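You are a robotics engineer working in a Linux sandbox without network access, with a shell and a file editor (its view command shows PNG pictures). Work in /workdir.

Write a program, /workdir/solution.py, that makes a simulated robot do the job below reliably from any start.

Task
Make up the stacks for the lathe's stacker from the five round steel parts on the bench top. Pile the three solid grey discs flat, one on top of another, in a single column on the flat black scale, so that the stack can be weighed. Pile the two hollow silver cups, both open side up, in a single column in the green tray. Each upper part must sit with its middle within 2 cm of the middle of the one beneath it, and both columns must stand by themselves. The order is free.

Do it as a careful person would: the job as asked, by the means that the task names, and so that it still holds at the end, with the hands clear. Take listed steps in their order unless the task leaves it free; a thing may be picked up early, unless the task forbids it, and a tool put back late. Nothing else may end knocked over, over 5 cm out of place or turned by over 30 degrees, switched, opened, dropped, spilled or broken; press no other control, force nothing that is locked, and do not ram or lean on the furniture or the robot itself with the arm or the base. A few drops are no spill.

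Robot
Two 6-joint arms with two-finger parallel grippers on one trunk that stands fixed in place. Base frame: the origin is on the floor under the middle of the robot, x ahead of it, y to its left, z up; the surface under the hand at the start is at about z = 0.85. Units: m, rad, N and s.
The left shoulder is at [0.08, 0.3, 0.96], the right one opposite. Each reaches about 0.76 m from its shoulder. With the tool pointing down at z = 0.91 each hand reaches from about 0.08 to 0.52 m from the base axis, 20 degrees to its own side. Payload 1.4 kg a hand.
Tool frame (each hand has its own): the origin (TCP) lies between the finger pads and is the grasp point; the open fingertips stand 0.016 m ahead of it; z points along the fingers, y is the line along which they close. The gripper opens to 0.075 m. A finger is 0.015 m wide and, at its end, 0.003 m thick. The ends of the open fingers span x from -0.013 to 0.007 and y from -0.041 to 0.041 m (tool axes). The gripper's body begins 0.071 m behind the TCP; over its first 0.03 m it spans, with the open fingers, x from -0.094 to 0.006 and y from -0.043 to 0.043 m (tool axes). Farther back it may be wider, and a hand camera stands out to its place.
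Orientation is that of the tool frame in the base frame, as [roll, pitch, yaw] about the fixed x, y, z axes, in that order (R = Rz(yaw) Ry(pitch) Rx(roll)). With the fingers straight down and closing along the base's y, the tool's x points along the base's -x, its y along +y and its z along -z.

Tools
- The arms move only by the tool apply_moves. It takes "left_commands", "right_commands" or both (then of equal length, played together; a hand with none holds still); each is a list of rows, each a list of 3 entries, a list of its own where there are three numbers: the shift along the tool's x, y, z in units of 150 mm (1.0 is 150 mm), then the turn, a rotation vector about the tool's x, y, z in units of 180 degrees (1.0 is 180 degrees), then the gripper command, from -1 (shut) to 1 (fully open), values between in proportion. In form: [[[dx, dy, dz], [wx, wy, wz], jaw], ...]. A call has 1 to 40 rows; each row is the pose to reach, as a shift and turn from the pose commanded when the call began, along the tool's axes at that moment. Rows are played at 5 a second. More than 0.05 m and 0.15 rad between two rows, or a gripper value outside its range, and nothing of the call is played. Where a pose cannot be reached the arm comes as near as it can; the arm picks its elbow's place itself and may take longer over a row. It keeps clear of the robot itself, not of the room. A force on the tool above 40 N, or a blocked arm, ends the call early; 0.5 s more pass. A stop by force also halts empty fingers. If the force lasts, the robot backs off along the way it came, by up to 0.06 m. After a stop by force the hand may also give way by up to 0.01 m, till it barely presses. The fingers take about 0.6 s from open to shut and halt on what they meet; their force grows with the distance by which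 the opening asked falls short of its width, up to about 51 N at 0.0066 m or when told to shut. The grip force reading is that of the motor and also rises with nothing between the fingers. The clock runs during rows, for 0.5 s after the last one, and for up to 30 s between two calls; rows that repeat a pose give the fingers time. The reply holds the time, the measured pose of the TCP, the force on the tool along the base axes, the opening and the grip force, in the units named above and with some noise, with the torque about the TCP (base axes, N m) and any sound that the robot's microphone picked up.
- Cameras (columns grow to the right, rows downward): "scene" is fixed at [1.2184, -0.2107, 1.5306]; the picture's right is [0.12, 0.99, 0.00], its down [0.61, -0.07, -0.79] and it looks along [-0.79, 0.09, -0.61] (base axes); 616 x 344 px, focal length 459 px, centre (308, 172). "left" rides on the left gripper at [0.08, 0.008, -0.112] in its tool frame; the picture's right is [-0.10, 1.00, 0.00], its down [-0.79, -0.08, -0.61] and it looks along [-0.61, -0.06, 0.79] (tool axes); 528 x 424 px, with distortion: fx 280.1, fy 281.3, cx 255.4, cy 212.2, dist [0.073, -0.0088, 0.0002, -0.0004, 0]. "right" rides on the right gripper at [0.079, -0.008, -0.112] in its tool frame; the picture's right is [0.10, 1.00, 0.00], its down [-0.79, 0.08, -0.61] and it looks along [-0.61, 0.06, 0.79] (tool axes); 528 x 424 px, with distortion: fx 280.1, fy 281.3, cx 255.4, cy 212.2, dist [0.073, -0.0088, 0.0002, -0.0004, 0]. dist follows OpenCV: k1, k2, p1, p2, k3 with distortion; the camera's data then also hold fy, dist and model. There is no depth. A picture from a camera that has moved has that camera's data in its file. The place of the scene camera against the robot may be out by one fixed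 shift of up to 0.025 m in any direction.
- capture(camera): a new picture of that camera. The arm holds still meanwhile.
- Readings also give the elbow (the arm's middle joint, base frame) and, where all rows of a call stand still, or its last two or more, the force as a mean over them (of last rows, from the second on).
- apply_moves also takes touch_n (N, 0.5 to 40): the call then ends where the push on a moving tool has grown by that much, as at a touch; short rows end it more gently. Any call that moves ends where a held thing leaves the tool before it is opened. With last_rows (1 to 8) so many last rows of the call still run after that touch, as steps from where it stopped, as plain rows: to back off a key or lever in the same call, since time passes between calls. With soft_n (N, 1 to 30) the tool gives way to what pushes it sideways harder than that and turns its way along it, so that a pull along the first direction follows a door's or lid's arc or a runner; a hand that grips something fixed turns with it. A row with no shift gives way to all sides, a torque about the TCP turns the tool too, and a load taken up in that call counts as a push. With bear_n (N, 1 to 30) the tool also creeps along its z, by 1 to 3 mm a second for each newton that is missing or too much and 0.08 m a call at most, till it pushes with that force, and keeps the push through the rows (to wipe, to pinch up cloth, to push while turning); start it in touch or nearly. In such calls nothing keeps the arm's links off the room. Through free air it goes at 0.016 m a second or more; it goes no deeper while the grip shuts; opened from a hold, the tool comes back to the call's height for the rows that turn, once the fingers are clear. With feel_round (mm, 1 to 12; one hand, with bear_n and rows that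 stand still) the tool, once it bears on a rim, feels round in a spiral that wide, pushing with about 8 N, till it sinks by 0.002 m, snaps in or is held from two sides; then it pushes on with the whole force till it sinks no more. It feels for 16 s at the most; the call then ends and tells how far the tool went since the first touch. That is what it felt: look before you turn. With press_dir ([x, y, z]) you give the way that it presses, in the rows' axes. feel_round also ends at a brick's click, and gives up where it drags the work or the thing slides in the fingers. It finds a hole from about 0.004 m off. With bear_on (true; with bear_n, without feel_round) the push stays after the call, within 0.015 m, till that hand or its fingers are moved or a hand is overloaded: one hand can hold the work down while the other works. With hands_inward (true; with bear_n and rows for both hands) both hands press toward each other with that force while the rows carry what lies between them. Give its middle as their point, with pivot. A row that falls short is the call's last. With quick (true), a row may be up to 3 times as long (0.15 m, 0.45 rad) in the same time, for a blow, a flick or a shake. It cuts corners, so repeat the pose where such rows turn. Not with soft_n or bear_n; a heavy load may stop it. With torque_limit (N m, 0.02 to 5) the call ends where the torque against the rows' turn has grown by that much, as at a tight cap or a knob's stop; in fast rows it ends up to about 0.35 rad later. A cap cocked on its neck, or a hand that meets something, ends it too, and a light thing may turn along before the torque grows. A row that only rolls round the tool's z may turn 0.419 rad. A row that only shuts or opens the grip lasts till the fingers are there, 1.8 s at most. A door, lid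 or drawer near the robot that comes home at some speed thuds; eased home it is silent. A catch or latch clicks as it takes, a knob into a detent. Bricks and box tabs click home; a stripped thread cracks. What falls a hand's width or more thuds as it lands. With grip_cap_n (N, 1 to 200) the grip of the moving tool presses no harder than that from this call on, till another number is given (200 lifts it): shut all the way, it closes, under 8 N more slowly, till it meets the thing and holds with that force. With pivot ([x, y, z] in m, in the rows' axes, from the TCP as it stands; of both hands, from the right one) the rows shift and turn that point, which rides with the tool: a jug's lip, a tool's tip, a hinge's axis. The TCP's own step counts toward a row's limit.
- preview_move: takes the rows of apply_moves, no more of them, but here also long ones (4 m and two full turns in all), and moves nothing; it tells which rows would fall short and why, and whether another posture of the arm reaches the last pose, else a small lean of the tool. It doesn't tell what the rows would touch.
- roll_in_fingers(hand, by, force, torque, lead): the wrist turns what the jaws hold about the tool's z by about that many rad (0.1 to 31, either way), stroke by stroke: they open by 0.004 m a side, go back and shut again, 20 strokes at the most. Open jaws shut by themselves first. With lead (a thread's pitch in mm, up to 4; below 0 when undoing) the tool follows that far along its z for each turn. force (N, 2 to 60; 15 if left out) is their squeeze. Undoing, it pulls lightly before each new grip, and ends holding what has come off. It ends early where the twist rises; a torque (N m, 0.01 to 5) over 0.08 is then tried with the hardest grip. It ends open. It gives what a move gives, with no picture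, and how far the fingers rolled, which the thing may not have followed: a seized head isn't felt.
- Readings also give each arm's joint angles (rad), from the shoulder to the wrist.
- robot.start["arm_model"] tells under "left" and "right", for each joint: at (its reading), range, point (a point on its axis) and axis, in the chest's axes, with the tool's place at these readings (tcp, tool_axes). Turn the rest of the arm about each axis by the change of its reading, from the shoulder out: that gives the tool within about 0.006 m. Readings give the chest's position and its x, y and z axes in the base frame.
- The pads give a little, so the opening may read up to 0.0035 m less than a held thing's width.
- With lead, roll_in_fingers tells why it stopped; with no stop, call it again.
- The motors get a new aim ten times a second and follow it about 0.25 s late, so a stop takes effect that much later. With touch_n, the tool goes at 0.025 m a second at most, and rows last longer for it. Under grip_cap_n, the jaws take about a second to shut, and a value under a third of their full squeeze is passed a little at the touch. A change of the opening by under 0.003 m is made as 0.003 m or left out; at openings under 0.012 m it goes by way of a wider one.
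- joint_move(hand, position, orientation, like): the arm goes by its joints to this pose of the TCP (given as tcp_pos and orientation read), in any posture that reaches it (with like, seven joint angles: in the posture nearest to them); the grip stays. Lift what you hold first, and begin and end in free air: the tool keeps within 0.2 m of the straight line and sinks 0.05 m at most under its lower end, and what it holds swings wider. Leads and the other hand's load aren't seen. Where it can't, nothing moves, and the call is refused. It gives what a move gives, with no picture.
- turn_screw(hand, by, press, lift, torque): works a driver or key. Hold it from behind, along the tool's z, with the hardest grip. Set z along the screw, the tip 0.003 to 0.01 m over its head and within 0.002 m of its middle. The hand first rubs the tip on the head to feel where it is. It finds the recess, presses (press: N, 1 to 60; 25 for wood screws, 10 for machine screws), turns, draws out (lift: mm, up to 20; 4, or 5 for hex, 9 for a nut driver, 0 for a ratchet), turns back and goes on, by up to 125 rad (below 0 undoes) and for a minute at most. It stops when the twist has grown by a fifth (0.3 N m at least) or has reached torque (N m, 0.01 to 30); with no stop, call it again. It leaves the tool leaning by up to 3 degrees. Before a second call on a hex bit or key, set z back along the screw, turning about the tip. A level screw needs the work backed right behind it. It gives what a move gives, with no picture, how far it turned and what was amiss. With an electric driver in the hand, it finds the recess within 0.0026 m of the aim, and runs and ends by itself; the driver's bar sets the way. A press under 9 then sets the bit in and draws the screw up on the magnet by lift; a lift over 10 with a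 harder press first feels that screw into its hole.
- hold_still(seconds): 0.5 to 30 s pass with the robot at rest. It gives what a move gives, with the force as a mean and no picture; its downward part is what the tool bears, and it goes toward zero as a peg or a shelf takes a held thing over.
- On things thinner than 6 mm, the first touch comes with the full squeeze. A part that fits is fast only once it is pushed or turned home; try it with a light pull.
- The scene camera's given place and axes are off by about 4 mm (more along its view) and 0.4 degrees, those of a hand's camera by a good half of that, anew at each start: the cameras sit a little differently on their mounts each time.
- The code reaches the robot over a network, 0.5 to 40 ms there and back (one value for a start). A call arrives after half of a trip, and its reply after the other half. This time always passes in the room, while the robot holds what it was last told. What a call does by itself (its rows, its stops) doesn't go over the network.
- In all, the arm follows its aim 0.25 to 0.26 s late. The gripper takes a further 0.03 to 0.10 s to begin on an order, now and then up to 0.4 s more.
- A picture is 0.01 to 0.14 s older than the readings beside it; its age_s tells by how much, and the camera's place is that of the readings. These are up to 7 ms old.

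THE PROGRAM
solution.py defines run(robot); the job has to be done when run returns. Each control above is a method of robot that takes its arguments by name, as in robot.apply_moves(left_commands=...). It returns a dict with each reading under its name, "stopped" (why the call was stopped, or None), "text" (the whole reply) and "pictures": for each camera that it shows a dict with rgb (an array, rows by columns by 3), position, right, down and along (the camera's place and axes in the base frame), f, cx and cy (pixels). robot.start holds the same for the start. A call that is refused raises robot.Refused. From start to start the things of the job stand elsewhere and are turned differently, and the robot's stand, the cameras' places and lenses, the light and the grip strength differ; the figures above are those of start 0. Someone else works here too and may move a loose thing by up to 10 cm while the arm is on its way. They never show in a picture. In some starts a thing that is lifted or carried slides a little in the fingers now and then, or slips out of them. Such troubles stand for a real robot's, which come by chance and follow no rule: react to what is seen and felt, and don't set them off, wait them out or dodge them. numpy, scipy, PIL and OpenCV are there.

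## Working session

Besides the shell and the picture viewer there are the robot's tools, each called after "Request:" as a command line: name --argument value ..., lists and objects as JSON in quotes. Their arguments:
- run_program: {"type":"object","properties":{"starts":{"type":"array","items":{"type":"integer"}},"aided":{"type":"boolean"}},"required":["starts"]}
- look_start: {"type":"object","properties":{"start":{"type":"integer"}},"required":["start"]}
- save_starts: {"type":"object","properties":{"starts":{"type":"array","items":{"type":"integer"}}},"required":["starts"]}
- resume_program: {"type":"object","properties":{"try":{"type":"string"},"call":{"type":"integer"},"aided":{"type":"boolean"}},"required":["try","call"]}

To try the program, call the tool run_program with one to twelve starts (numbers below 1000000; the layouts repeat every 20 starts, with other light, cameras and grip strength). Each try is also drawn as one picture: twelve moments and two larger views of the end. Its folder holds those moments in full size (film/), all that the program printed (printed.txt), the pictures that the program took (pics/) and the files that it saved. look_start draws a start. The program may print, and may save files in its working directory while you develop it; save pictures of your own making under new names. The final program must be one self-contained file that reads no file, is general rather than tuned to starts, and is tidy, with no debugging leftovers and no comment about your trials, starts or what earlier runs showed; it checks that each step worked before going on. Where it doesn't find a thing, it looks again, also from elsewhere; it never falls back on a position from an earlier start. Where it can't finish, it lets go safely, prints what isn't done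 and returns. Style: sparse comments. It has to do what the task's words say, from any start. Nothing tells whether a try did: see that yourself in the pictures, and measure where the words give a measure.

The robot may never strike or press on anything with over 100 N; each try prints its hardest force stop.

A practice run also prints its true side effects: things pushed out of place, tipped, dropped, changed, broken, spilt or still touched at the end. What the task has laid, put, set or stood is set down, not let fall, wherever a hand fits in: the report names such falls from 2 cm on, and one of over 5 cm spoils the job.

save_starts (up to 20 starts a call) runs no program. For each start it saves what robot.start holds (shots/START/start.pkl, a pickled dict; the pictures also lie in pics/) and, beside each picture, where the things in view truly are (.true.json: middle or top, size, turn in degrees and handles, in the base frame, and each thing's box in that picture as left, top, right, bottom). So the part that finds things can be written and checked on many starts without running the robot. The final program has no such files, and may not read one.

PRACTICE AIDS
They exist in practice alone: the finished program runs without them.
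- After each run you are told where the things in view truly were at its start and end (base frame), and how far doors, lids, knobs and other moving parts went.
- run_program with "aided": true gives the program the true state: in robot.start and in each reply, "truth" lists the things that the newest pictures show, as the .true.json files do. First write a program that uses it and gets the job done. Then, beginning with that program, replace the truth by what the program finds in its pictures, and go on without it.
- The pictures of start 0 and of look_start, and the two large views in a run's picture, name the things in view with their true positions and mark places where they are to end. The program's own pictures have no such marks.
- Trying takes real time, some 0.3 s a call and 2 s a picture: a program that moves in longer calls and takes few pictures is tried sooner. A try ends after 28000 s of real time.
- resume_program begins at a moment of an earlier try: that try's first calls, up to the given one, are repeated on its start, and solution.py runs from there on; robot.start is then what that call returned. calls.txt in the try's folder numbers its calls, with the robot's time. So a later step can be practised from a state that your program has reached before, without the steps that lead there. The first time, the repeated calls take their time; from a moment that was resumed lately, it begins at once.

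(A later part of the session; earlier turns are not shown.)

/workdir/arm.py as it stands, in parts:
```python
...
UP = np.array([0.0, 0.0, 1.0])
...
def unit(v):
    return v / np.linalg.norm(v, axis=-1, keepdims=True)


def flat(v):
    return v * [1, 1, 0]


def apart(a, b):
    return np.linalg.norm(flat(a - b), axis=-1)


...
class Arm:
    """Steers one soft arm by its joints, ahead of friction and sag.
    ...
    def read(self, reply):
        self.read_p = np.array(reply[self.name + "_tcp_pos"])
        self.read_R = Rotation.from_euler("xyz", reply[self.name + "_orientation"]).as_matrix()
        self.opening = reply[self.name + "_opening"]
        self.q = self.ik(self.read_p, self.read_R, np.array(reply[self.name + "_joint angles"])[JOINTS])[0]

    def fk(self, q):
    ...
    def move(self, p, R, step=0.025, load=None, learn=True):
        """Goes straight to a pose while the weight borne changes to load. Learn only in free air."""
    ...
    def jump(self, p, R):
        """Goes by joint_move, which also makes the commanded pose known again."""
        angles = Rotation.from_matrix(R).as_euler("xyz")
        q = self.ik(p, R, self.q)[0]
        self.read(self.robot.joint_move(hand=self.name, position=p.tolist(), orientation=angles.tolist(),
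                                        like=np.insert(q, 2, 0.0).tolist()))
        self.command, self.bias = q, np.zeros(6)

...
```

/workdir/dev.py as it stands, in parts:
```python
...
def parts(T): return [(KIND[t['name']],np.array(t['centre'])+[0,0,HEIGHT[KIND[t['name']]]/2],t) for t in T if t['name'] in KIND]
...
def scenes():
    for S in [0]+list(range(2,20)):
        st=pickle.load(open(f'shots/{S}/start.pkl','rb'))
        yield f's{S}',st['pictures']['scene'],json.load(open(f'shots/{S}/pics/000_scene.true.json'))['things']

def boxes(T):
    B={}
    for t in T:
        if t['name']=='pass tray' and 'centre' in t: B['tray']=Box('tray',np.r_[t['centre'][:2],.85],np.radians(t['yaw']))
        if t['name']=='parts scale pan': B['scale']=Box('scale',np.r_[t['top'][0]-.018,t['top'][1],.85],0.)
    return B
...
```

```bash
cd /workdir && cat runs/006_start20/trace.txt | cut -c1-220; cat solution.py | head -80
```

```text
     mv l [0.308, 0.3, 0.975] err [-1.0, 0.0, 1.0] rot 0 load 0.0 q2 1.77
     mv l [0.24, 0.32, 1.04] err [-3.0, -0.0, -2.0] rot 0 load 0.0 q2 1.88
     mv r [0.394, -0.303, 0.974] err [-1.0, 0.0, -2.0] rot 0 load 0.0 q2 1.33
     mv r [0.24, -0.32, 1.04] err [-3.0, 0.0, 2.0] rot 0 load 0.0 q2 1.87
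    #7 capture scene [('s', [0.572, 0.166, 0.864], 0), ('s', [0.686, 0.159, 0.864], 0), ('s', [0.439, 0.261, 0.864], 0), ('t', [0.499, -0.168, 0.863], 0), ('t', [0.673, -0.139, 0.863], 0)]
 survey [('disc', [0.55, 0.16], 0.64), ('disc', [0.42, 0.25], 0.64), ('disc', [0.67, 0.15], 0.51), ('cup', [0.66, -0.15], 0.43), ('disc', [0.49, -0.18], 0.43), ('cup', [0.45, -0.07], 0.41)] [('scale', [0.512, 0.016], 0.8
     mv r [0.38, -0.114, 1.016] err [-0.0, -0.0, 1.0] rot 0 load 0.0 q2 1.25
    #9 capture right [('s', [0.572, 0.166, 0.864], 0), ('s', [0.686, 0.159, 0.864], 0), ('s', [0.439, 0.261, 0.864], 0), ('t', [0.499, -0.168, 0.863], 0), ('t', [0.673, -0.139, 0.863], 0)]
  near [0.45, -0.073, 0.896]: cup [0.468, -0.182, 0.903] tilt 5 s0.44
     mv r [0.391, -0.204, 1.023] err [4.0, 0.0, 3.0] rot 1 load 0.0 q2 1.35
    #11 capture right [('s', [0.572, 0.166, 0.864], 0), ('s', [0.686, 0.159, 0.864], 0), ('s', [0.439, 0.261, 0.864], 0), ('t', [0.499, -0.168, 0.863], 0), ('t', [0.673, -0.139, 0.863], 0)]
  near [0.468, -0.182, 0.903]: cup [0.503, -0.177, 0.854] tilt 1 s0.48
  plan tilt 38 swing 0 clear -0.009 twist [1.0, -0.2, -0.3] dz 0.000
     mv r [0.504, -0.18, 0.894] err [-7.0, 1.0, -2.0] rot 0 load 0.0 q2 1.86
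     mv r [0.504, -0.18, 0.894] err [-3.0, -2.0, -2.0] rot 1 load 0.0 q2 1.84
     mv r [0.504, -0.18, 0.894] err [1.0, 1.0, 0.0] rot 0 load 0.0 q2 1.84
    #15 capture right [('s', [0.572, 0.166, 0.864], 0), ('s', [0.686, 0.159, 0.864], 0), ('s', [0.439, 0.261, 0.864], 0), ('t', [0.499, -0.168, 0.863], 0), ('t', [0.673, -0.139, 0.863], 0)]
   spot cup [0.5, -0.169, 0.87] tilt 4 s0.53 d [-4.0, 11.0, 15.0]
     mv r [0.501, -0.167, 0.916] err [-1.0, 1.0, -1.0] rot 0 load 0.0 q2 1.73
    #17 capture right [('s', [0.572, 0.166, 0.864], 0), ('s', [0.686, 0.159, 0.864], 0), ('s', [0.439, 0.261, 0.864], 0), ('t', [0.499, -0.168, 0.863], 0), ('t', [0.673, -0.139, 0.863], 0)]
   spot cup [0.499, -0.168, 0.878] tilt 1 s0.50 d [-2.0, -1.0, 1.0]
     mv r [0.499, -0.168, 0.874] err [-1.0, 1.0, -1.0] rot 0 load 0.0 q2 1.83
    #19 capture right [('s', [0.572, 0.166, 0.864], 0), ('s', [0.686, 0.159, 0.864], 0), ('s', [0.439, 0.261, 0.864], 0), ('t', [0.499, -0.168, 0.863], 0), ('t', [0.673, -0.139, 0.863], 0)]
   spot cup [0.5, -0.168, 0.877] tilt 0 s0.61 d [0.0, -0.0, 0.0]
     mv r [0.499, -0.168, 0.886] err [-2.0, -0.0, -2.0] rot 1 load 2.8 q2 1.81
     mv r [0.497, -0.169, 0.948] err [-2.0, -1.0, -3.0] rot 0 load 2.8 q2 1.65
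     mv r [0.622, -0.408, 0.948] err [-1.0, -4.0, 2.0] rot 1 load 2.8 q2 0.77
    #24 capture right [('s', [0.572, 0.166, 0.864], 0), ('s', [0.686, 0.159, 0.864], 0), ('s', [0.439, 0.261, 0.864], 0), ('t', [0.621, -0.416, 0.942], 1), ('t', [0.673, -0.139, 0.863], 0)]
   spot cup [0.622, -0.41, 0.956] tilt 1 s0.59 d [-1.0, 1.0, 0.0]
   grip [-4.0, 1.0, -5.0]
   box tray ([0.621, -0.395, 0.85], 0.52)
   base [0.621, -0.395, 0.854] shift [0.013, 0.014, 0.0]
     mv r [0.621, -0.397, 0.891] err [-1.0, 2.0, -3.0] rot 0 load 2.8 q2 1.07
     mv r [0.621, -0.397, 0.891] err [-1.0, -2.0, -0.0] rot 0 load 2.8 q2 1.06
     mv r [0.621, -0.397, 0.878] err [1.0, 2.0, 4.0] rot 0 load 2.8 q2 1.10
     mv r [0.622, -0.395, 0.881] err [-1.0, 1.0, -6.0] rot 1 load 0.0 q2 1.10
     mv r [0.621, -0.394, 0.875] err [-0.0, 0.0, -0.0] rot 0 load -1.3 q2 1.11
     mv r [0.621, -0.394, 0.875] err [0.0, -0.0, 0.0] rot 0 load 0.0 q2 1.10
     mv r [0.622, -0.394, 0.911] err [3.0, -1.0, 1.0] rot 1 load 0.0 q2 0.99
     mv r [0.542, -0.382, 0.971] err [3.0, 1.0, -2.0] rot 0 load 0.0 q2 0.74
    #34 capture right [('s', [0.572, 0.166, 0.864], 0), ('s', [0.686, 0.159, 0.864], 0), ('s', [0.439, 0.261, 0.864], 0), ('t', [0.62, -0.4, 0.867], 0), ('t', [0.673, -0.139, 0.863], 0)]
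   spot cup [0.622, -0.397, 0.884] tilt 2 s0.66 d [1.0, -2.0, 3.0]
STACKED cup [0.622, -0.397, 0.884] tilt 0 s0.00
     mv r [0.545, -0.38, 0.98] err [1.0, 1.0, 5.0] rot 1 load 0.0 q2 0.64
     mv r [0.24, -0.32, 1.04] err [1.0, -0.0, 1.0] rot 1 load 0.0 q2 1.86
    #38 capture scene [('s', [0.572, 0.166, 0.864], 0), ('s', [0.686, 0.159, 0.864], 0), ('s', [0.439, 0.261, 0.864], 0), ('t', [0.62, -0.4, 0.867], 0), ('t', [0.673, -0.139, 0.863], 0)]
 survey [('disc', [0.57, 0.17], 0.64), ('disc', [0.43, 0.27], 0.64), ('disc', [0.68, 0.16], 0.5), ('cup', [0.67, -0.13], 0.43), ('cup', [0.46, -0.06], 0.41)] [('scale', [0.525, 0.03], 0.82), ('tray', [0.621, -0.395], 0.7
     mv r [0.546, -0.169, 0.998] err [-0.0, -1.0, 2.0] rot 0 load 0.0 q2 0.82
    #40 capture right [('s', [0.572, 0.166, 0.864], 0), ('s', [0.686, 0.159, 0.864], 0), ('s', [0.439, 0.261, 0.864], 0), ('t', [0.62, -0.4, 0.867], 0), ('t', [0.673, -0.139, 0.863], 0)]
  near [0.671, -0.135, 0.878]: cup [0.681, -0.139, 0.874] tilt 1 s0.48
  plan tilt 54 swing 0 clear 0.015 twist [-2.2, -3.7, 2.0] dz 0.008
     mv r [0.68, -0.137, 0.916] err [-1.0, 1.0, -2.0] rot 0 load 0.0 q2 0.95
    #42 capture right [('s', [0.572, 0.166, 0.864], 0), ('s', [0.686, 0.159, 0.864], 0), ('s', [0.439, 0.261, 0.864], 0), ('t', [0.62, -0.4, 0.867], 0), ('t', [0.673, -0.139, 0.863], 0)]
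   spot cup [0.676, -0.135, 0.878] tilt 2 s0.55 d [-4.0, 2.0, 1.0]
     mv r [0.676, -0.136, 0.874] err [-1.0, 2.0, 1.0] rot 0 load 0.0 q2 1.14
    #44 capture right [('s', [0.572, 0.166, 0.864], 0), ('s', [0.686, 0.159, 0.864], 0), ('s', [0.439, 0.261, 0.864], 0), ('t', [0.62, -0.4, 0.867], 0), ('t', [0.673, -0.139, 0.863], 0)]
   spot cup [0.676, -0.137, 0.876] tilt 1 s0.44 d [1.0, -1.0, -1.0]
     mv r [0.676, -0.136, 0.891] err [-2.0, -1.0, -8.0] rot 1 load 2.8 q2 1.10
     mv r [0.674, -0.136, 0.953] err [1.0, 0.0, -8.0] rot 1 load 2.8 q2 0.86
     mv r [0.622, -0.397, 0.953] err [-4.0, 2.0, -2.0] rot 0 load 2.8 q2 1.49
    #49 capture right [('s', [0.572, 0.166, 0.864], 0), ('s', [0.686, 0.159, 0.864], 0), ('s', [0.439, 0.261, 0.864], 0), ('t', [0.62, -0.4, 0.867], 0), ('t', [0.615, -0.399, 0.938], 0)]
   spot cup [0.617, -0.394, 0.953] tilt 2 s0.44 d [-1.0, 2.0, 1.0]
   grip [-1.0, 2.0, -2.0]
   spot cup [0.623, -0.395, 0.88] tilt 0 s0.68 d [1.0, 2.0, -3.0]
   base [0.623, -0.395, 0.88] shift [0.023, 0.01, 0.0]
     mv r [0.624, -0.397, 0.921] err [1.0, -1.0, 4.0] rot 0 load 2.8 q2 1.51
     mv r [0.624, -0.397, 0.921] err [-1.0, -0.0, -1.0] rot 0 load 2.8 q2 1.53
     mv r [0.624, -0.397, 0.908] err [-1.0, 2.0, -0.0] rot 0 load 2.8 q2 1.55
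     mv r [0.623, -0.394, 0.908] err [-1.0, 0.0, -3.0] rot 0 load 0.0 q2 1.57
     mv r [0.622, -0.394, 0.905] err [0.0, -0.0, -0.0] rot 0 load -1.3 q2 1.57
     mv r [0.622, -0.394, 0.905] err [0.0, 0.0, 0.0] rot 0 load 0.0 q2 1.57
     mv r [0.623, -0.394, 0.94] err [3.0, -0.0, 4.0] rot 1 load 0.0 q2 1.49
     mv r [0.544, -0.382, 0.997] err [4.0, 0.0, 1.0] rot 1 load 0.0 q2 1.03
    #59 capture right [('s', [0.572, 0.166, 0.864], 0), ('s', [0.686, 0.159, 0.864], 0), ('s', [0.439, 0.261, 0.864], 0), ('t', [0.62, -0.4, 0.867], 0), ('t', [0.619, -0.4, 0.894], 0)]
   spot cup [0.618, -0.395, 0.909] tilt 1 s0.70 d [-5.0, -0.0, 2.0]
STACKED cup [0.618, -0.395, 0.909] tilt 0 s0.00
     mv r [0.24, -0.32, 1.04] err [-3.0, 2.0, 2.0] rot 1 load 0.0 q2 1.89
    #62 capture scene [('s', [0.572, 0.166, 0.864], 0), ('s', [0.686, 0.159, 0.864], 0), ('s', [0.439, 0.261, 0.864], 0), ('t', [0.62, -0.4, 0.867], 0), ('t', [0.619, -0.4, 0.894], 0)]
 survey [('disc', [0.58, 0.17], 0.64), ('disc', [0.44, 0.26], 0.64), ('disc', [0.69, 0.16], 0.51), ('cup', [0.47, -0.06], 0.41), ('disc', [0.63, -0.06], 0.39)] [('scale', [0.535, 0.026], 0.81), ('tray', [0.631, -0.4], 0.
     mv l [0.365, 0.269, 0.998] err [3.0, -1.0, 0.0] rot 1 load 0.0 q2 1.66
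    #64 capture left [('s', [0.572, 0.166, 0.864], 0), ('s', [0.686, 0.159, 0.864], 0), ('s', [0.439, 0.261, 0.864], 0), ('t', [0.62, -0.4, 0.867], 0), ('t', [0.619, -0.4, 0.894], 0)]
  near [0.445, 0.261, 0.878]: disc [0.448, 0.258, 0.884] tilt 5 s0.67
  plan tilt 26 swing 0 clear 0.014 twist [0.0, 5.1, 0.0] dz 0.001
     mv l [0.438, 0.259, 0.917] err [-3.0, 1.0, -2.0] rot 1 load 0.0 q2 2.00
     mv l [0.438, 0.259, 0.917] err [1.0, 0.0, 1.0] rot 0 load 0.0 q2 1.99
    #67 capture left [('s', [0.572, 0.166, 0.864], 0), ('s', [0.686, 0.159, 0.864], 0), ('s', [0.439, 0.261, 0.864], 0), ('t', [0.62, -0.4, 0.867], 0), ('t', [0.619, -0.4, 0.894], 0)]
   spot disc [0.44, 0.259, 0.886] tilt 1 s0.74 d [2.0, 0.0, 8.0]
     mv l [0.44, 0.259, 0.875] err [-1.0, -1.0, -3.0] rot 0 load 0.0 q2 2.07
    #69 capture left [('s', [0.572, 0.166, 0.864], 0), ('s', [0.686, 0.159, 0.864], 0), ('s', [0.439, 0.261, 0.864], 0), ('t', [0.62, -0.4, 0.867], 0), ('t', [0.619, -0.4, 0.894], 0)]
   spot disc [0.44, 0.258, 0.877] tilt 0 s0.68 d [-0.0, -1.0, -1.0]
     mv l [0.439, 0.258, 0.887] err [-1.0, 0.0, -1.0] rot 0 load 6.1 q2 2.03
     mv l [0.438, 0.258, 0.94] err [-2.0, 2.0, 1.0] rot 0 load 6.1 q2 1.89
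     mv l [0.538, 0.023, 0.94] err [-2.0, -1.0, -2.0] rot 1 load 6.1 q2 0.76
    #74 capture left [('s', [0.572, 0.166, 0.864], 0), ('s', [0.686, 0.159, 0.864], 0), ('s', [0.538, 0.034, 0.925], 1), ('t', [0.62, -0.4, 0.867], 0), ('t', [0.619, -0.4, 0.894], 0)]
   spot disc [0.537, 0.023, 0.944] tilt 1 s0.58 d [0.0, 1.0, 0.0]
   grip [-4.0, 1.0, -5.0]
   box scale ([0.506, 0.008, 0.855], 0.45)
   base [0.506, 0.008, 0.868] shift [-0.006, -0.008, 0.0]
     mv l [0.505, 0.008, 0.94] err [3.0, -1.0, 1.0] rot 0 load 6.1 q2 0.96
    #76 capture left [('s', [0.572, 0.166, 0.864], 0), ('s', [0.686, 0.159, 0.864], 0), ('s', [0.511, 0.018, 0.927], 1), ('t', [0.62, -0.4, 0.867], 0), ('t', [0.619, -0.4, 0.894], 0)]
   spot disc [0.51, 0.007, 0.947] tilt 0 s0.58 d [0.0, -0.0, -0.0]
   grip [-4.0, 1.0, -5.0]
   box scale ([0.53, 0.008, 0.854], 0.61)
   base [0.53, 0.008, 0.868] shift [0.017, -0.008, 0.0]
     mv l [0.528, 0.008, 0.94] err [1.0, 0.0, 1.0] rot 0 load 6.1 q2 0.77
    #78 capture left [('s', [0.572, 0.166, 0.864], 0), ('s', [0.686, 0.159, 0.864], 0), ('s', [0.531, 0.017, 0.928], 1), ('t', [0.62, -0.4, 0.867], 0), ('t', [0.619, -0.4, 0.894], 0)]
   spot disc [0.53, 0.008, 0.947] tilt 0 s0.56 d [-0.0, 0.0, -0.0]
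   grip [-4.0, 1.0, -5.0]
   box scale ([0.53, 0.01, 0.853], 0.58)
   base [0.53, 0.01, 0.868] shift [0.018, -0.006, 0.0]
     mv l [0.529, 0.01, 0.906] err [-2.0, -1.0, -8.0] rot 1 load 6.1 q2 0.96
     mv l [0.529, 0.01, 0.906] err [-1.0, -0.0, 3.0] rot 0 load 6.1 q2 0.94
     mv l [0.529, 0.01, 0.906] err [1.0, 2.0, 1.0] rot 0 load 6.1 q2 0.94
     mv l [0.529, 0.01, 0.893] err [1.0, -1.0, 2.0] rot 0 load 6.1 q2 0.98
     mv l [0.53, 0.008, 0.895] err [-1.0, -0.0, -2.0] rot 0 load 0.0 q2 0.99
     mv l [0.53, 0.008, 0.893] err [-0.0, 0.0, -1.0] rot 0 load -1.3 q2 1.00
     mv l [0.529, 0.008, 0.892] err [0.0, -0.0, 1.0] rot 0 load 0.0 q2 1.00
     mv l [0.528, 0.009, 0.923] err [0.0, 1.0, 2.0] rot 1 load 0.0 q2 0.88
     mv l [0.462, 0.052, 0.986] err [-1.0, -0.0, 6.0] rot 1 load 0.0 q2 0.72
    #89 capture left [('s', [0.533, 0.02, 0.882], 0), ('s', [0.686, 0.159, 0.864], 0), ('s', [0.572, 0.166, 0.864], 0), ('t', [0.62, -0.4, 0.867], 0), ('t', [0.619, -0.4, 0.894], 0)]
   spot disc [0.528, 0.01, 0.898] tilt 1 s0.66 d [-2.0, -0.0, 2.0]
STACKED disc [0.528, 0.01, 0.898] tilt 0 s0.00
     mv l [0.24, 0.32, 1.04] err [1.0, 0.0, -1.0] rot 1 load 0.0 q2 1.88
    #92 capture scene [('s', [0.533, 0.02, 0.882], 0), ('s', [0.686, 0.159, 0.864], 0), ('s', [0.572, 0.166, 0.864], 0), ('t', [0.62, -0.4, 0.867], 0), ('t', [0.619, -0.4, 0.894], 0)]
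 survey [('disc', [0.57, 0.15], 0.64), ('disc', [0.69, 0.14], 0.49), ('cup', [0.47, -0.08], 0.4), ('disc', [0.62, -0.08], 0.39)] [('scale', [0.53, 0.01], 0.81), ('tray', [0.626, -0.415], 0.76)]
     mv l [0.496, 0.173, 0.998] err [-0.0, -3.0, -1.0] rot 0 load 0.0 q2 0.84
    #94 capture left [('s', [0.533, 0.02, 0.882], 0), ('s', [0.686, 0.159, 0.864], 0), ('s', [0.572, 0.166, 0.864], 0), ('t', [0.62, -0.4, 0.867], 0), ('t', [0.619, -0.4, 0.894], 0)]
  near [0.573, 0.151, 0.878]: disc [0.573, 0.158, 0.873] tilt 2 s0.64
  plan tilt 30 swing 0 clear 0.014 twist [0.1, 6.2, -0.1] dz 0.002
     mv l [0.569, 0.16, 0.917] err [1.0, 2.0, 2.0] rot 0 load 0.0 q2 1.35
     mv l [0.569, 0.16, 0.917] err [-1.0, 0.0, -2.0] rot 0 load 0.0 q2 1.36
     mv l [0.569, 0.16, 0.917] err [-1.0, 1.0, 0.0] rot 0 load 0.0 q2 1.35
    #98 capture left [('s', [0.533, 0.02, 0.882], 0), ('s', [0.686, 0.159, 0.864], 0), ('s', [0.572, 0.166, 0.864], 0), ('t', [0.62, -0.4, 0.867], 0), ('t', [0.619, -0.4, 0.894], 0)]
   spot disc [0.571, 0.161, 0.888] tilt 2 s0.72 d [2.0, 1.0, 10.0]
     mv l [0.572, 0.161, 0.875] err [-1.0, 1.0, 1.0] rot 0 load 0.0 q2 1.39
    #100 capture left [('s', [0.533, 0.02, 0.882], 0), ('s', [0.686, 0.159, 0.864], 0), ('s', [0.572, 0.166, 0.864], 0), ('t', [0.62, -0.4, 0.867], 0), ('t', [0.619, -0.4, 0.894], 0)]
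   spot disc [0.572, 0.162, 0.877] tilt 0 s0.62 d [0.0, 2.0, -1.0]
     mv l [0.57, 0.162, 0.891] err [-3.0, 1.0, -6.0] rot 1 load 6.1 q2 1.36
     mv l [0.568, 0.163, 0.944] err [0.0, 0.0, -1.0] rot 0 load 6.1 q2 1.18
     mv l [0.556, 0.117, 0.959] err [-0.0, -1.0, 2.0] rot 0 load 6.1 q2 1.09
     mv l [0.527, 0.011, 0.959] err [-1.0, -2.0, 4.0] rot 1 load 6.1 q2 0.91
    #106 capture left [('s', [0.533, 0.02, 0.882], 0), ('s', [0.686, 0.159, 0.864], 0), ('s', [0.53, 0.019, 0.948], 1), ('t', [0.62, -0.4, 0.867], 0), ('t', [0.619, -0.4, 0.894], 0)]
   spot disc [0.528, 0.008, 0.965] tilt 0 s0.60 d [1.0, 0.0, -0.0]
   grip [-3.0, 1.0, -0.0]
   spot disc [0.531, 0.009, 0.901] tilt 1 s0.61 d [3.0, -0.0, 2.0]
   base [0.531, 0.009, 0.901] shift [0.018, 0.001, 0.0]
     mv l [0.528, 0.01, 0.943] err [0.0, 2.0, -4.0] rot 1 load 6.1 q2 0.99
     mv l [0.528, 0.01, 0.943] err [1.0, -1.0, 4.0] rot 0 load 6.1 q2 0.97
     mv l [0.528, 0.01, 0.943] err [0.0, 1.0, -3.0] rot 0 load 6.1 q2 0.99
     mv l [0.528, 0.01, 0.93] err [1.0, -0.0, -3.0] rot 0 load 6.1 q2 1.04
     mv l [0.529, 0.01, 0.927] err [-2.0, 0.0, -3.0] rot 0 load 0.0 q2 1.06
     mv l [0.528, 0.01, 0.924] err [-1.0, -1.0, 0.0] rot 0 load -1.3 q2 1.07
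     mv l [0.527, 0.009, 0.924] err [0.0, 1.0, 0.0] rot 0 load 0.0 q2 1.06
     mv l [0.527, 0.01, 0.96] err [-1.0, 1.0, -1.0] rot 0 load 0.0 q2 0.90
     mv l [0.463, 0.051, 1.019] err [2.0, -1.0, -1.0] rot 0 load 0.0 q2 0.84
    #117 capture left [('s', [0.533, 0.02, 0.882], 0), ('s', [0.532, 0.02, 0.91], 0), ('s', [0.686, 0.159, 0.864], 0), ('t', [0.62, -0.4, 0.867], 0), ('t', [0.619, -0.4, 0.894], 0)]
   spot disc [0.528, 0.013, 0.926] tilt 1 s0.65 d [-3.0, 3.0, -3.0]
STACKED disc [0.528, 0.013, 0.926] tilt 0 s0.00
     mv l [0.24, 0.32, 1.04] err [-4.0, -1.0, -4.0] rot 0 load 0.0 q2 1.90
    #120 capture scene [('s', [0.533, 0.02, 0.882], 0), ('s', [0.532, 0.02, 0.91], 0), ('s', [0.686, 0.159, 0.864], 0), ('t', [0.62, -0.4, 0.867], 0), ('t', [0.619, -0.4, 0.894], 0)]
 survey [('disc', [0.69, 0.15], 0.49), ('cup', [0.47, -0.07], 0.41)] [('scale', [0.531, 0.017], 0.84), ('tray', [0.626, -0.408], 0.76)]
     mv l [0.609, 0.169, 0.998] err [-2.0, 2.0, -0.0] rot 0 load 0.0 q2 0.93
    #122 capture left [('s', [0.533, 0.02, 0.882], 0), ('s', [0.532, 0.02, 0.91], 0), ('s', [0.686, 0.159, 0.864], 0), ('t', [0.62, -0.4, 0.867], 0), ('t', [0.619, -0.4, 0.894], 0)]
  near [0.687, 0.15, 0.878]: disc [0.687, 0.152, 0.878] tilt 2 s0.54
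  plan tilt 46 swing 0 clear 0.015 twist [0.7, 5.7, -0.6] dz -0.007
     mv l [0.683, 0.151, 0.917] err [4.0, -3.0, 0.0] rot 1 load 0.0 q2 0.94
     mv l [0.683, 0.151, 0.917] err [-5.0, 1.0, -10.0] rot 2 load 0.0 q2 0.98
     mv l [0.683, 0.151, 0.917] err [1.0, -1.0, 2.0] rot 1 load 0.0 q2 0.97
    #126 capture left [('s', [0.533, 0.02, 0.882], 0), ('s', [0.532, 0.02, 0.91], 0), ('s', [0.686, 0.159, 0.864], 0), ('t', [0.62, -0.4, 0.867], 0), ('t', [0.619, -0.4, 0.894], 0)]
   spot disc [0.684, 0.156, 0.888] tilt 1 s0.61 d [1.0, 5.0, 10.0]
     mv l [0.685, 0.156, 0.875] err [-1.0, -1.0, 4.0] rot 0 load 0.0 q2 1.03
    #128 capture left [('s', [0.533, 0.02, 0.882], 0), ('s', [0.532, 0.02, 0.91], 0), ('s', [0.686, 0.159, 0.864], 0), ('t', [0.62, -0.4, 0.867], 0), ('t', [0.619, -0.4, 0.894], 0)]
   spot disc [0.72, 0.132, 0.883] tilt 5 s0.57 d [36.0, -24.0, 5.0]
Trying again: the disc has moved
     mv l [0.684, 0.155, 0.98] err [2.0, 0.0, 16.0] rot 2 load 0.0 q2 0.49
     mv l [0.607, 0.174, 0.998] err [-7.0, -1.0, -21.0] rot 4 load 0.0 q2 0.92
    #131 capture left [('s', [0.533, 0.02, 0.882], 0), ('s', [0.532, 0.02, 0.91], 0), ('s', [0.686, 0.159, 0.864], 0), ('t', [0.62, -0.4, 0.867], 0), ('t', [0.619, -0.4, 0.894], 0)]
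  near [0.685, 0.156, 0.878]: disc [0.673, 0.156, 0.854] tilt 1 s0.57
  plan tilt 54 swing 0 clear -0.006 twist [0.7, 3.9, -0.4] dz -0.016
     mv l [0.675, 0.154, 0.895] err [1.0, 0.0, 10.0] rot 2 load 0.0 q2 1.30
     mv l [0.675, 0.154, 0.895] err [1.0, -2.0, 6.0] rot 1 load 0.0 q2 1.28
     mv l [0.675, 0.154, 0.895] err [-0.0, 2.0, 0.0] rot 0 load 0.0 q2 1.29
    #135 capture left [('s', [0.533, 0.02, 0.882], 0), ('s', [0.532, 0.02, 0.91], 0), ('s', [0.686, 0.159, 0.864], 0), ('t', [0.62, -0.4, 0.867], 0), ('t', [0.619, -0.4, 0.894], 0)]
   spot disc [0.684, 0.156, 0.877] tilt 1 s0.51 d [9.0, 2.0, 21.0]
     mv l [0.683, 0.156, 0.917] err [0.0, 2.0, 0.0] rot 0 load 0.0 q2 1.21
     mv l [0.683, 0.156, 0.917] err [1.0, -1.0, -0.0] rot 0 load 0.0 q2 1.19
    #138 capture left [('s', [0.533, 0.02, 0.882], 0), ('s', [0.532, 0.02, 0.91], 0), ('s', [0.686, 0.159, 0.864], 0), ('t', [0.62, -0.4, 0.867], 0), ('t', [0.619, -0.4, 0.894], 0)]
   spot disc [0.683, 0.153, 0.878] tilt 1 s0.64 d [-1.0, -3.0, 0.0]
     mv l [0.683, 0.154, 0.875] err [-2.0, 0.0, -2.0] rot 0 load 0.0 q2 1.30
    #140 capture left [('s', [0.533, 0.02, 0.882], 0), ('s', [0.532, 0.02, 0.91], 0), ('s', [0.686, 0.159, 0.864], 0), ('t', [0.62, -0.4, 0.867], 0), ('t', [0.619, -0.4, 0.894], 0)]
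   spot disc [0.681, 0.153, 0.878] tilt 1 s0.47 d [-2.0, -1.0, 0.0]
     mv l [0.68, 0.153, 0.886] err [-2.0, 0.0, -6.0] rot 1 load 6.1 q2 1.27
#143 t=196.1 STOP stopped in row 4 (left hand): the arm was blocked; the commanded pose is now the measured one
Trying again: stopped in row 4 (left hand): the arm was blocked; the commanded pose is now the measured one
#144 t=198.2 STOP stopped in row 5 (left hand): the arm was blocked; the commanded pose is now the measured one
Traceback (most recent call last):
  File "solution.py", line 756, in build
    self.stack(arm, part)
    ~~~~~~~~~~^^^^^^^^^^^
  File "solution.py", line 791, in g
    r = f(self, *a, **k)
  File "solution.py", line 699, in stack
    R = self.carry(arm, grip, base)
  File "solution.py", line 646, in carry
    self.rise(arm, low if share > 0.3 else high)
    ~~~~~~~~~^^^^^^^^^^^^^^^^^^^^^^^^^^^^^^^^^^^
  File "solution.py", line 593, in rise
    arm.move(self.reachable(arm, flat(arm.p) + height * UP, arm.R), arm.R, 0.02)
    ~~~~~~~~^^^^^^^^^^^^^^^^^^^^^^^^^^^^^^^^^^^^^^^^^^^^^^^^^^^^^^^^^^^^^^^^^^^^
  File "solution.py", line 791, in g
    r = f(self, *a, **k)
  File "solution.py", line 146, in move
    self.play(commands + commands[-1:])
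    ~~~~~~~~~^^^^^^^^^^^^^^^^^^^^^^^^^^
  File "solution.py", line 129, in play
    raise Trouble(reply["stopped"])
<run_path>.Trouble: stopped in row 4 (left hand): the arm was blocked; the commanded pose is now the measured one

During handling of the above exception, another exception occurred:

Traceback (most recent call last):
  File "solution.py", line 830, in run
    with contextlib.redirect_stdout(out): _run(_Robot(robot))
                                          ~~~~^^^^^^^^^^^^^^^
  File "solution.py", line 782, in run
    job.work()
    ~~~~~~~~^^
  File "solution.py", line 768, in work
    self.build(kind)
    ~~~~~~~~~~^^^^^^
  File "solution.py", line 759, in build
    self.recover(arm, kind)
    ~~~~~~~~~~~~^^^^^^^^^^^
  File "solution.py", line 730, in recover
    arm.move(arm.p + 0.01 * UP, arm.R, 0.005, WEIGHT[kind], learn=False)
    ~~~~~~~~^^^^^^^^^^^^^^^^^^^^^^^^^^^^^^^^^^^^^^^^^^^^^^^^^^^^^^^^^^^^
  File "solution.py", line 791, in g
    r = f(self, *a, **k)
  File "solution.py", line 146, in move
    self.play(commands + commands[-1:])
    ~~~~~~~~~^^^^^^^^^^^^^^^^^^^^^^^^^^
  File "solution.py", line 129, in play
    raise Trouble(reply["stopped"])
<run_path>.Trouble: stopped in row 5 (left hand): the arm was blocked; the commanded pose is now the measured one
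import numpy as np
from scipy.spatial.transform import Rotation

UP = np.array([0.0, 0.0, 1.0])
JOINTS = [0, 1, 3, 4, 5, 6]
FRICTION = np.array([0.004, 0.012, 0.009, 0.008, 0.005, 0.005])
SOFTNESS = np.array([0.0, 1 / 80, 1 / 80, 1 / 12, 1 / 12, 1 / 12])


class Trouble(Exception):
    pass


def unit(v):
    return v / np.linalg.norm(v, axis=-1, keepdims=True)


def flat(v):
    return v * [1, 1, 0]


def apart(a, b):
    return np.linalg.norm(flat(a - b), axis=-1)


def turn(v):
    return Rotation.from_rotvec(v).as_matrix()


def turn_of(R):
    return Rotation.from_matrix(R).as_rotvec()


def hand_axes(heading, tilt):
    """Fingers closing level, pointing down but for a tilt toward the heading."""
    c, s, C, S = np.cos(heading), np.sin(heading), np.cos(tilt), np.sin(tilt)
    return np.array([[-C * c, -C * s, -S], [-s, c, 0], [S * c, S * s, -C]]).T


class Arm:
    """Steers one soft arm by its joints, ahead of friction and sag.

    p and R are the tool's pose as read, put right by the offset and twist that the hand camera has shown.
    """

    def __init__(self, robot, name):
        self.robot, self.name = robot, name
        model, chest = robot.start["arm_model"][name], np.array(robot.start["chest position"])
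        self.at = np.array(model["at"])[JOINTS]
        self.points = np.array(model["point"])[JOINTS] + chest
        self.axes = unit(np.array(model["axis"])[JOINTS])
        self.limits = np.array(model["range"])[JOINTS].T
        self.tcp = np.array(model["tcp"]) + chest
        self.tool = turn(turn_of(np.array(model["tool_axes"]).T))
        self.offset, self.twist = np.zeros(3), np.eye(3)
        self.jaw, self.load, self.bias = 1.0, 0.0, np.zeros(6)
        self.read(robot.start)
        self.command = self.q.copy()

    @property
    def p(self):
        return self.read_p + self.offset

    @property
    def R(self):
        return self.read_R @ self.twist

    def read(self, reply):
        self.read_p = np.array(reply[self.name + "_tcp_pos"])
        self.read_R = Rotation.from_euler("xyz", reply[self.name + "_orientation"]).as_matrix()
        self.opening = reply[self.name + "_opening"]
        self.q = self.ik(self.read_p, self.read_R, np.array(reply[self.name + "_joint angles"])[JOINTS])[0]

    def fk(self, q):
        R, t, axes, points = np.eye(3), np.zeros(3), [], []
        for Q, axis, point in zip(turn(self.axes * (q - self.at)[:, None]), self.axes, self.points):
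            axes.append(R @ axis)
            points.append(R @ point + t)
            t, R = t + R @ (point - Q @ point), R @ Q
        p = R @ self.tcp + t
```

```bash
cd /workdir && tail -n +125 solution.py; for r in 007_start20 008_start20 009_start2 010_start20; do echo == $r; cat runs/$r/printed.txt | cut -c1-200 | head -50; done
```

```text
                raise Trouble(reply["stopped"])

    def move(self, p, R, step=0.025, load=None, learn=True):
        """Goes straight to a pose while the weight borne changes to load. Learn only in free air."""
        load = self.load if load is None else load
        shift, spin = p - self.p, turn_of(R @ self.R.T)
        n = max(2, int(max(np.linalg.norm(shift) / step, np.linalg.norm(spin) / 0.09, abs(load - self.load) / 1.3)) + 1)
        q, commands = self.q, []
        lead = self.command - q + self.sag(q, self.load) + self.bias
        for t in np.arange(1, n + 1) / n:
            new = self.ik(self.read_p + t * shift, turn(t * spin) @ self.read_R, q)[0]
            way = np.clip((new - q) / 0.001, -1, 1)
            lead += np.abs(way) * (np.sign(way) * FRICTION - lead)
            q = new
            command = q + lead - self.bias - self.sag(q, self.load + t * (load - self.load))
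            commands.append(np.clip(command, self.limits[0] + 0.02, self.limits[1] - 0.02))
        before, self.load = self.q, load
        self.play(commands + commands[-1:])
        if learn:
            lag = self.q - self.command - self.sag(self.q, load) - self.bias
            sliding = (np.abs(self.q - before) > 0.004) & (np.abs(way) > 0.99)
            error = np.where(sliding, lag + lead, lag - np.clip(lag, -FRICTION, FRICTION))
            self.bias = np.clip(self.bias + 0.7 * error, -0.06, 0.06)

    def settle(self, p, R):
        for _ in range(3):
            self.move(p, R, 0.015)
            if np.abs(p - self.p).max() < 0.002:
                break

    def jump(self, p, R):
        """Goes by joint_move, which also makes the commanded pose known again."""
        angles = Rotation.from_matrix(R).as_euler("xyz")
        q = self.ik(p, R, self.q)[0]
        self.read(self.robot.joint_move(hand=self.name, position=p.tolist(), orientation=angles.tolist(),
                                        like=np.insert(q, 2, 0.0).tolist()))
        self.command, self.bias = q, np.zeros(6)

    def grip(self, jaw):
        self.jaw = jaw
        self.play([self.command] * 6)

    def holds(self):
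        return self.jaw < 0 and self.opening > 0.02

def run(robot):
    a=Arm(robot,'left'); a.jaw=-1.
    def rep(tag):
        p,R,_=a.fk(a.command); print(tag,np.round(a.p,3),'r',round(apart(a.p,a.points[0]),3),'gap',round(np.linalg.norm(p-a.p)*1000),'rot',np.round(np.degrees(np.linalg.norm(turn_of(R.T@a.R))),1),'dq',np.round(a.command-a.q,3)[1:4],'q2',round(a.command[2],2))
    p0,R0=a.p.copy(),a.R.copy(); out=unit(flat(a.p-a.points[0]))
    try:
        a.move(p0+.015*UP-.01*out,a.R,.005,6.1,learn=False); rep('lift')
        a.move(p0+.05*UP-.1*out,R0,.01,learn=False); rep('in')
        a.move(p0+.13*UP-.16*out,R0,.01,learn=False); rep('in')
        a.jump(p0+.17*UP-.15*out,R0); rep('jump')
        for d in(-.1,-.06,-.03,0,.02,.04):
            a.move(p0+d*out+.03*UP,R0,.01); rep(f'out {d}')
            a.move(p0+(d-.02)*out+.06*UP,R0,.008,learn=False); rep('  up and in')
            a.move(p0+d*out+.03*UP,R0,.008,learn=False)
            a.move(p0+d*out+.06*UP,R0,.008,learn=False); rep('  up')
    except Trouble as t: print(t)
== 007_start20
lift [0.679 0.153 0.895] cmd-meas [23. -5. 79.] rot 11.4 dq [-0.001 -0.069 -0.042 -0.088 -0.003  0.   ] q2 1.23 [-4.6, 1.2, -7.6] 194.3
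up 0.008 [0.676 0.156 0.928] cmd-meas [21. -6. 89.] rot 12.2 dq [ 0.001 -0.075 -0.065 -0.073 -0.004 -0.   ] q2 1.12 [-7.8, 1.7, -9.1] 196.4
down [0.679 0.151 0.891] cmd-meas [20. -6. 55.] rot 9.3 dq [ 0.004 -0.045 -0.02  -0.098  0.005 -0.003] q2 1.25 [5.3, -1.0, -3.3] 198.2
up 0.014 [0.679 0.152 0.932] cmd-meas [18. -3. 85.] rot 11.9 dq [ 0.001 -0.084 -0.036 -0.086  0.009 -0.001] q2 1.12 [-7.1, 2.3, -9.3] 199.9
down [0.68  0.155 0.89 ] cmd-meas [21. -4. 56.] rot 9.1 dq [ 0.001 -0.043 -0.029 -0.087  0.008 -0.002] q2 1.25 [2.0, -0.8, -2.6] 201.7
stopped in row 4 (left hand): the arm was blocked; the commanded pose is now the measured one
time: 203.5
left_tcp_pos: [0.6565, 0.1575, 0.8931]
left_orientation: [3.134, 0.854, 2.904]
left_ft_force: [0.1, -0.1, -5.3]
left_ft_torque: [-0.07, -0.2, 0.01]
left_opening: 0.0595
left_grip_force: 50.9
left_joint angles: [0.236, 0.829, 0.0, 1.199, 0.26, 1.578, 0.0]
left_elbow: [0.2691, 0.2499, 1.1381]
right_tcp_pos: [0.2398, -0.3205, 1.0397]
right_orientation: [-3.14, 0.251, 3.138]
right_ft_force: [0.1, 0.0, 0.0]
right_ft_torque: [0.02, 0.01, 0.03]
right_opening: 0.0749
right_grip_force: 0.0
right_joint angles: [-0.11, -0.374, 0.0, 1.871, 1.393, 1.546, -0.103]
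right_elbow: [-0.016, -0.2921, 1.2059]
left joints allow a turn about the tool's z of: [2.094, -2.094]
chest position: [-0.0, 0.0001, 0.96]
chest axes: [[1.0, 0.0, -0.0002], [0.0, 1.0, 0.0], [0.0002, 0.0, 1.0]]
stops so far: 1
stopped in row 4 (left hand): the arm was blocked; the commanded pose is now the measured one
== 008_start20
lift [0.679 0.153 0.895] r 0.636 gap 82 rot 11.4 dq [-0.069 -0.042 -0.088] q2 1.23
out 0 [0.679 0.153 0.896] r 0.636 gap 82 rot 11.4 dq [-0.069 -0.041 -0.089] q2 1.23
stopped in row 9 (left hand): the arm was blocked; the commanded pose is now the measured one
== 009_start2
right 0.004 2 stopped in row 2 (right hand): the force on the tool passed its limit at 40 N (the readings are from after the stop); the commanded pose is now the measured one [(67, [0.147, 0.074, -0.1
left 0.004 2 stopped in row 2 (left hand): the arm was blocked (hand on something outside); the commanded pose is now the measured one [(103, [0.167, 0.043, -0.128], np.float64(4.8), 27.0), (107, [0.1
left 0.004 1 stopped in row 1 (left hand): the arm was blocked (hand on something outside); the commanded pose is now the measured one [(107, [0.174, 0.045, -0.137], np.float64(4.7), 28.5), (110, [0.1
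left 0.015 1 stopped in row 1 (left hand): the arm was blocked (hand on something outside); the commanded pose is now the measured one [(86, [0.135, 0.034, -0.085], np.float64(4.9), 20.4), (100, [0.16
right 0.004 1 stopped in row 1 (right hand): the force on the tool passed its limit at 44 N (the readings are from after the stop); the commanded pose is now the measured one [(28, [0.086, 0.031, -0.1
== 010_start20
lift [0.672 0.155 0.893] r 0.629 gap 74 rot 9.6 dq [-0.078 -0.027 -0.062] q2 1.32
in [0.58  0.176 0.922] r 0.535 gap 72 rot 11.1 dq [-0.075 -0.029 -0.091] q2 1.79
in [0.524 0.19  1.01 ] r 0.477 gap 66 rot 10.9 dq [-0.059 -0.047 -0.085] q2 1.83
jump [0.516 0.192 1.019] r 0.469 gap 43 rot 7.6 dq [-0.018 -0.041 -0.074] q2 1.69
out -0.1 [0.582 0.177 0.915] r 0.536 gap 51 rot 9.4 dq [-0.03  -0.019 -0.115] q2 1.83
  up and in [0.564 0.18  0.946] r 0.518 gap 58 rot 9.9 dq [-0.058 -0.015 -0.1  ] q2 1.87
  up [0.584 0.178 0.946] r 0.538 gap 68 rot 10.7 dq [-0.055 -0.04  -0.093] q2 1.75
out -0.06 [0.621 0.167 0.918] r 0.577 gap 62 rot 10.6 dq [-0.029 -0.039 -0.116] q2 1.6
  up and in [0.603 0.172 0.944] r 0.558 gap 63 rot 10.0 dq [-0.057 -0.025 -0.092] q2 1.67
  up [0.622 0.167 0.944] r 0.578 gap 74 rot 11.0 dq [-0.058 -0.049 -0.085] q2 1.54
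out -0.03 [0.652 0.16  0.921] r 0.608 gap 61 rot 10.0 dq [-0.025 -0.047 -0.103] q2 1.42
  up and in [0.634 0.164 0.943] r 0.59 gap 64 rot 9.8 dq [-0.067 -0.013 -0.091] q2 1.49
stopped in row 6 (left hand): the arm was blocked; the commanded pose is now the measured one
```

```bash
cd /workdir && cat > /tmp/lay.py <<'E'
import sys; sys.path.insert(0,'/workdir')
from dev import *
for name,p,T in scenes():
    B=boxes(T); line=[]
    for k,t,_ in sorted(parts(T),key=lambda q:q[0]):
        sh=np.array([.08,.3 if k=='disc' else -.3,0])
        line.append(f'{k[0]}({t[0]:.2f},{t[1]:.2f} r{apart(t,sh):.2f})')
    print(name,*line,'S',B['scale'].foot[:2].round(2),'r%.2f'%apart(B['scale'].foot,np.array([.08,.3,0])),'T',B['tray'].foot[:2].round(2),'r%.2f'%apart(B['tray'].foot,np.array([.08,-.3,0])))
E
python /tmp/lay.py; python - <<'E'
import pickle
st=pickle.load(open('/workdir/shots/0/start.pkl','rb'))
import pprint; pprint.pprint(st['arm_model']['left'])
E
```

```text
s0 c(0.50,-0.17 r0.44) c(0.67,-0.14 r0.61) d(0.57,0.17 r0.51) d(0.69,0.16 r0.62) d(0.44,0.26 r0.36) S [0.53 0.02] r0.53 T [ 0.62 -0.4 ] r0.55
s2 c(0.46,-0.14 r0.41) c(0.60,-0.14 r0.54) d(0.41,0.17 r0.35) d(0.65,0.28 r0.57) d(0.41,0.26 r0.33) S [0.53 0.02] r0.53 T [ 0.64 -0.31] r0.57
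s3 c(0.50,-0.03 r0.50) c(0.53,-0.14 r0.48) d(0.44,0.27 r0.36) d(0.64,0.33 r0.56) d(0.48,0.36 r0.40) S [0.53 0.12] r0.48 T [ 0.53 -0.4 ] r0.46
s4 c(0.45,-0.02 r0.46) c(0.60,-0.04 r0.58) d(0.49,0.42 r0.42) d(0.60,0.35 r0.52) d(0.57,0.48 r0.52) S [0.48 0.22] r0.41 T [ 0.44 -0.3 ] r0.36
s5 c(0.44,-0.12 r0.40) c(0.64,-0.24 r0.56) d(0.42,0.20 r0.36) d(0.71,0.14 r0.65) d(0.55,0.29 r0.47) S [0.53 0.02] r0.53 T [ 0.48 -0.43] r0.42
s6 c(0.43,-0.13 r0.39) c(0.60,-0.09 r0.56) d(0.42,0.24 r0.34) d(0.64,0.31 r0.56) d(0.50,0.34 r0.42) S [0.53 0.07] r0.51 T [ 0.6  -0.38] r0.53
s7 c(0.51,-0.14 r0.46) c(0.69,-0.21 r0.62) d(0.48,0.17 r0.42) d(0.66,0.16 r0.60) d(0.61,0.28 r0.53) S [0.53 0.02] r0.53 T [ 0.49 -0.52] r0.46
s8 c(0.48,-0.26 r0.40) c(0.59,-0.15 r0.53) d(0.50,0.17 r0.44) d(0.60,0.18 r0.53) d(0.46,0.28 r0.38) S [0.53 0.02] r0.53 T [ 0.63 -0.48] r0.57
s9 c(0.47,-0.13 r0.43) c(0.63,-0.05 r0.60) d(0.41,0.27 r0.34) d(0.55,0.27 r0.47) d(0.51,0.39 r0.44) S [0.53 0.12] r0.48 T [ 0.6  -0.41] r0.53
s10 c(0.48,-0.17 r0.42) c(0.66,-0.13 r0.60) d(0.44,0.29 r0.36) d(0.70,0.20 r0.63) d(0.53,0.19 r0.46) S [0.53 0.02] r0.53 T [ 0.5  -0.44] r0.44
s11 c(0.42,-0.04 r0.43) c(0.57,-0.08 r0.53) d(0.57,0.29 r0.49) d(0.67,0.29 r0.59) d(0.45,0.37 r0.37) S [0.53 0.12] r0.48 T [ 0.48 -0.29] r0.40
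s12 c(0.43,-0.02 r0.45) c(0.69,-0.17 r0.62) d(0.49,0.26 r0.42) d(0.65,0.34 r0.57) d(0.42,0.35 r0.34) S [0.53 0.12] r0.48 T [ 0.59 -0.4 ] r0.52
s13 c(0.49,-0.02 r0.49) c(0.58,-0.07 r0.56) d(0.42,0.41 r0.36) d(0.63,0.43 r0.57) d(0.54,0.35 r0.46) S [0.53 0.17] r0.47 T [ 0.56 -0.33] r0.48
s14 c(0.50,-0.02 r0.51) c(0.63,-0.05 r0.61) d(0.41,0.31 r0.33) d(0.69,0.26 r0.62) d(0.54,0.38 r0.46) S [0.53 0.12] r0.48 T [ 0.51 -0.33] r0.43
s15 c(0.37,-0.15 r0.33) c(0.63,-0.08 r0.59) d(0.38,0.21 r0.31) d(0.50,0.21 r0.43) d(0.52,0.30 r0.44) S [0.48 0.07] r0.46 T [ 0.53 -0.37] r0.46
s16 c(0.36,-0.07 r0.36) c(0.63,-0.13 r0.58) d(0.51,0.22 r0.44) d(0.65,0.17 r0.58) d(0.49,0.34 r0.41) S [0.48 0.07] r0.46 T [ 0.55 -0.32] r0.47
s17 c(0.54,-0.18 r0.48) c(0.47,-0.05 r0.47) d(0.43,0.26 r0.36) d(0.62,0.29 r0.54) d(0.49,0.39 r0.42) S [0.53 0.12] r0.48 T [ 0.65 -0.35] r0.58
s18 c(0.44,-0.15 r0.39) c(0.55,-0.15 r0.49) d(0.46,0.23 r0.38) d(0.60,0.23 r0.53) d(0.61,0.34 r0.54) S [0.48 0.07] r0.46 T [ 0.49 -0.31] r0.41
s19 c(0.47,-0.18 r0.41) c(0.62,-0.16 r0.56) d(0.42,0.21 r0.35) d(0.70,0.19 r0.63) d(0.47,0.33 r0.39) S [0.53 0.07] r0.51 T [ 0.53 -0.41] r0.46
{'at': [-0.00524, 0.13683, 0.0, 2.0628, 0.92956, 1.56556, -0.00419],
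 'axis': [[0.0, 0.0, -1.0],
          [-0.0052, 1.0, 0.0],
          [0.0, 0.0, 0.0],
          [-0.0052, 1.0, 0.0],
          [-0.0052, 1.0, 0.0],
          [0.9999, 0.0052, 0.0123],
          [-0.0123, 0.0052, 0.9999]],
 'point': [[0.06, 0.3, -0.0409],
           [0.08, 0.3001, 0.0],
           [0.08, 0.3001, 0.0],
           [0.116, 0.3003, 0.2615],
           [0.3494, 0.3015, 0.1659],
           [0.3898, 0.3017, 0.0924],
           [0.3508, 0.3013, 0.0566]],
 'range': [[-2.58309, 3.01942],
           [-1.53589, 2.05949],
           [0.0, 0.0],
           [0.03491, 3.05433],
           [-1.53589, 1.53589],
           [0.03491, 3.10669],
           [-2.05949, 2.05949]],
 'slides': [False, False, False, False, False, False, False],
 'tcp': [0.3084, 0.3006, -0.0749],
 'tool_axes': [[-0.9999, -0.001, -0.0123],
               [-0.001, 1.0, -0.0052],
               [0.0123, -0.0052, -0.9999]]}
```

```bash
cd /workdir && python - <<'E'
src=open('arm.py').read()
src+='''

def run(robot):
    a=Arm(robot,'left'); a.jaw=-1.
    s=robot.start; print('start',s['left_tcp_pos'],s['left_ft_force'],s['stopped'])
    r=robot.apply_moves(left_commands=[[[0,0,0],[0,0,0],-1]]*5); a.read(r); print('still',r['left_tcp_pos'],r['left_ft_force'],r['stopped'])
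    out=unit(flat(a.p-a.points[0])); p0,R0=a.p.copy(),a.R.copy()
    try:
        a.jump(p0+.01*UP,R0); print('jump',a.p.round(3))
        r=robot.apply_moves(left_commands=[[[0,0,0],[0,0,0],-1]]*5); a.read(r); print('still',r['left_tcp_pos'],r['left_ft_force'],r['stopped'])
    except robot.Refused as e: print('refused',e)
    def rep(tag):
        p,R,_=a.fk(a.command); print(tag,np.round(a.p,3),'r',round(apart(a.p,a.points[0]),3),'gap',round(np.linalg.norm(p-a.p)*1000),'q2',round(a.q[2],2))
    try:
        for d in(0.0,0.03,0.06):
            a.move(p0+(d-.02)*out+.008*UP,R0,.008,6.1,learn=False); rep('lift')
            a.move(p0-.07*out+.065*UP,R0,.015,learn=False); rep('in')
            a.move(p0+(d+.03)*out+.01*UP,R0,.01,learn=False); rep('out')
            a.move(p0+(d+.03)*out,R0,.01,0.,learn=False); rep('down')
    except Trouble as t: print(t)
'''
open('solution.py','w').write(src)
E
sed -n 138,146p runs/006_start20/calls.txt | cut -c1-200
```

```text
138 188.4 s capture
139 190.4 s apply_moves
140 190.4 s capture
141 192.5 s apply_moves
142 194.3 s apply_moves
143 196.1 s apply_moves
144 198.2 s apply_moves
```

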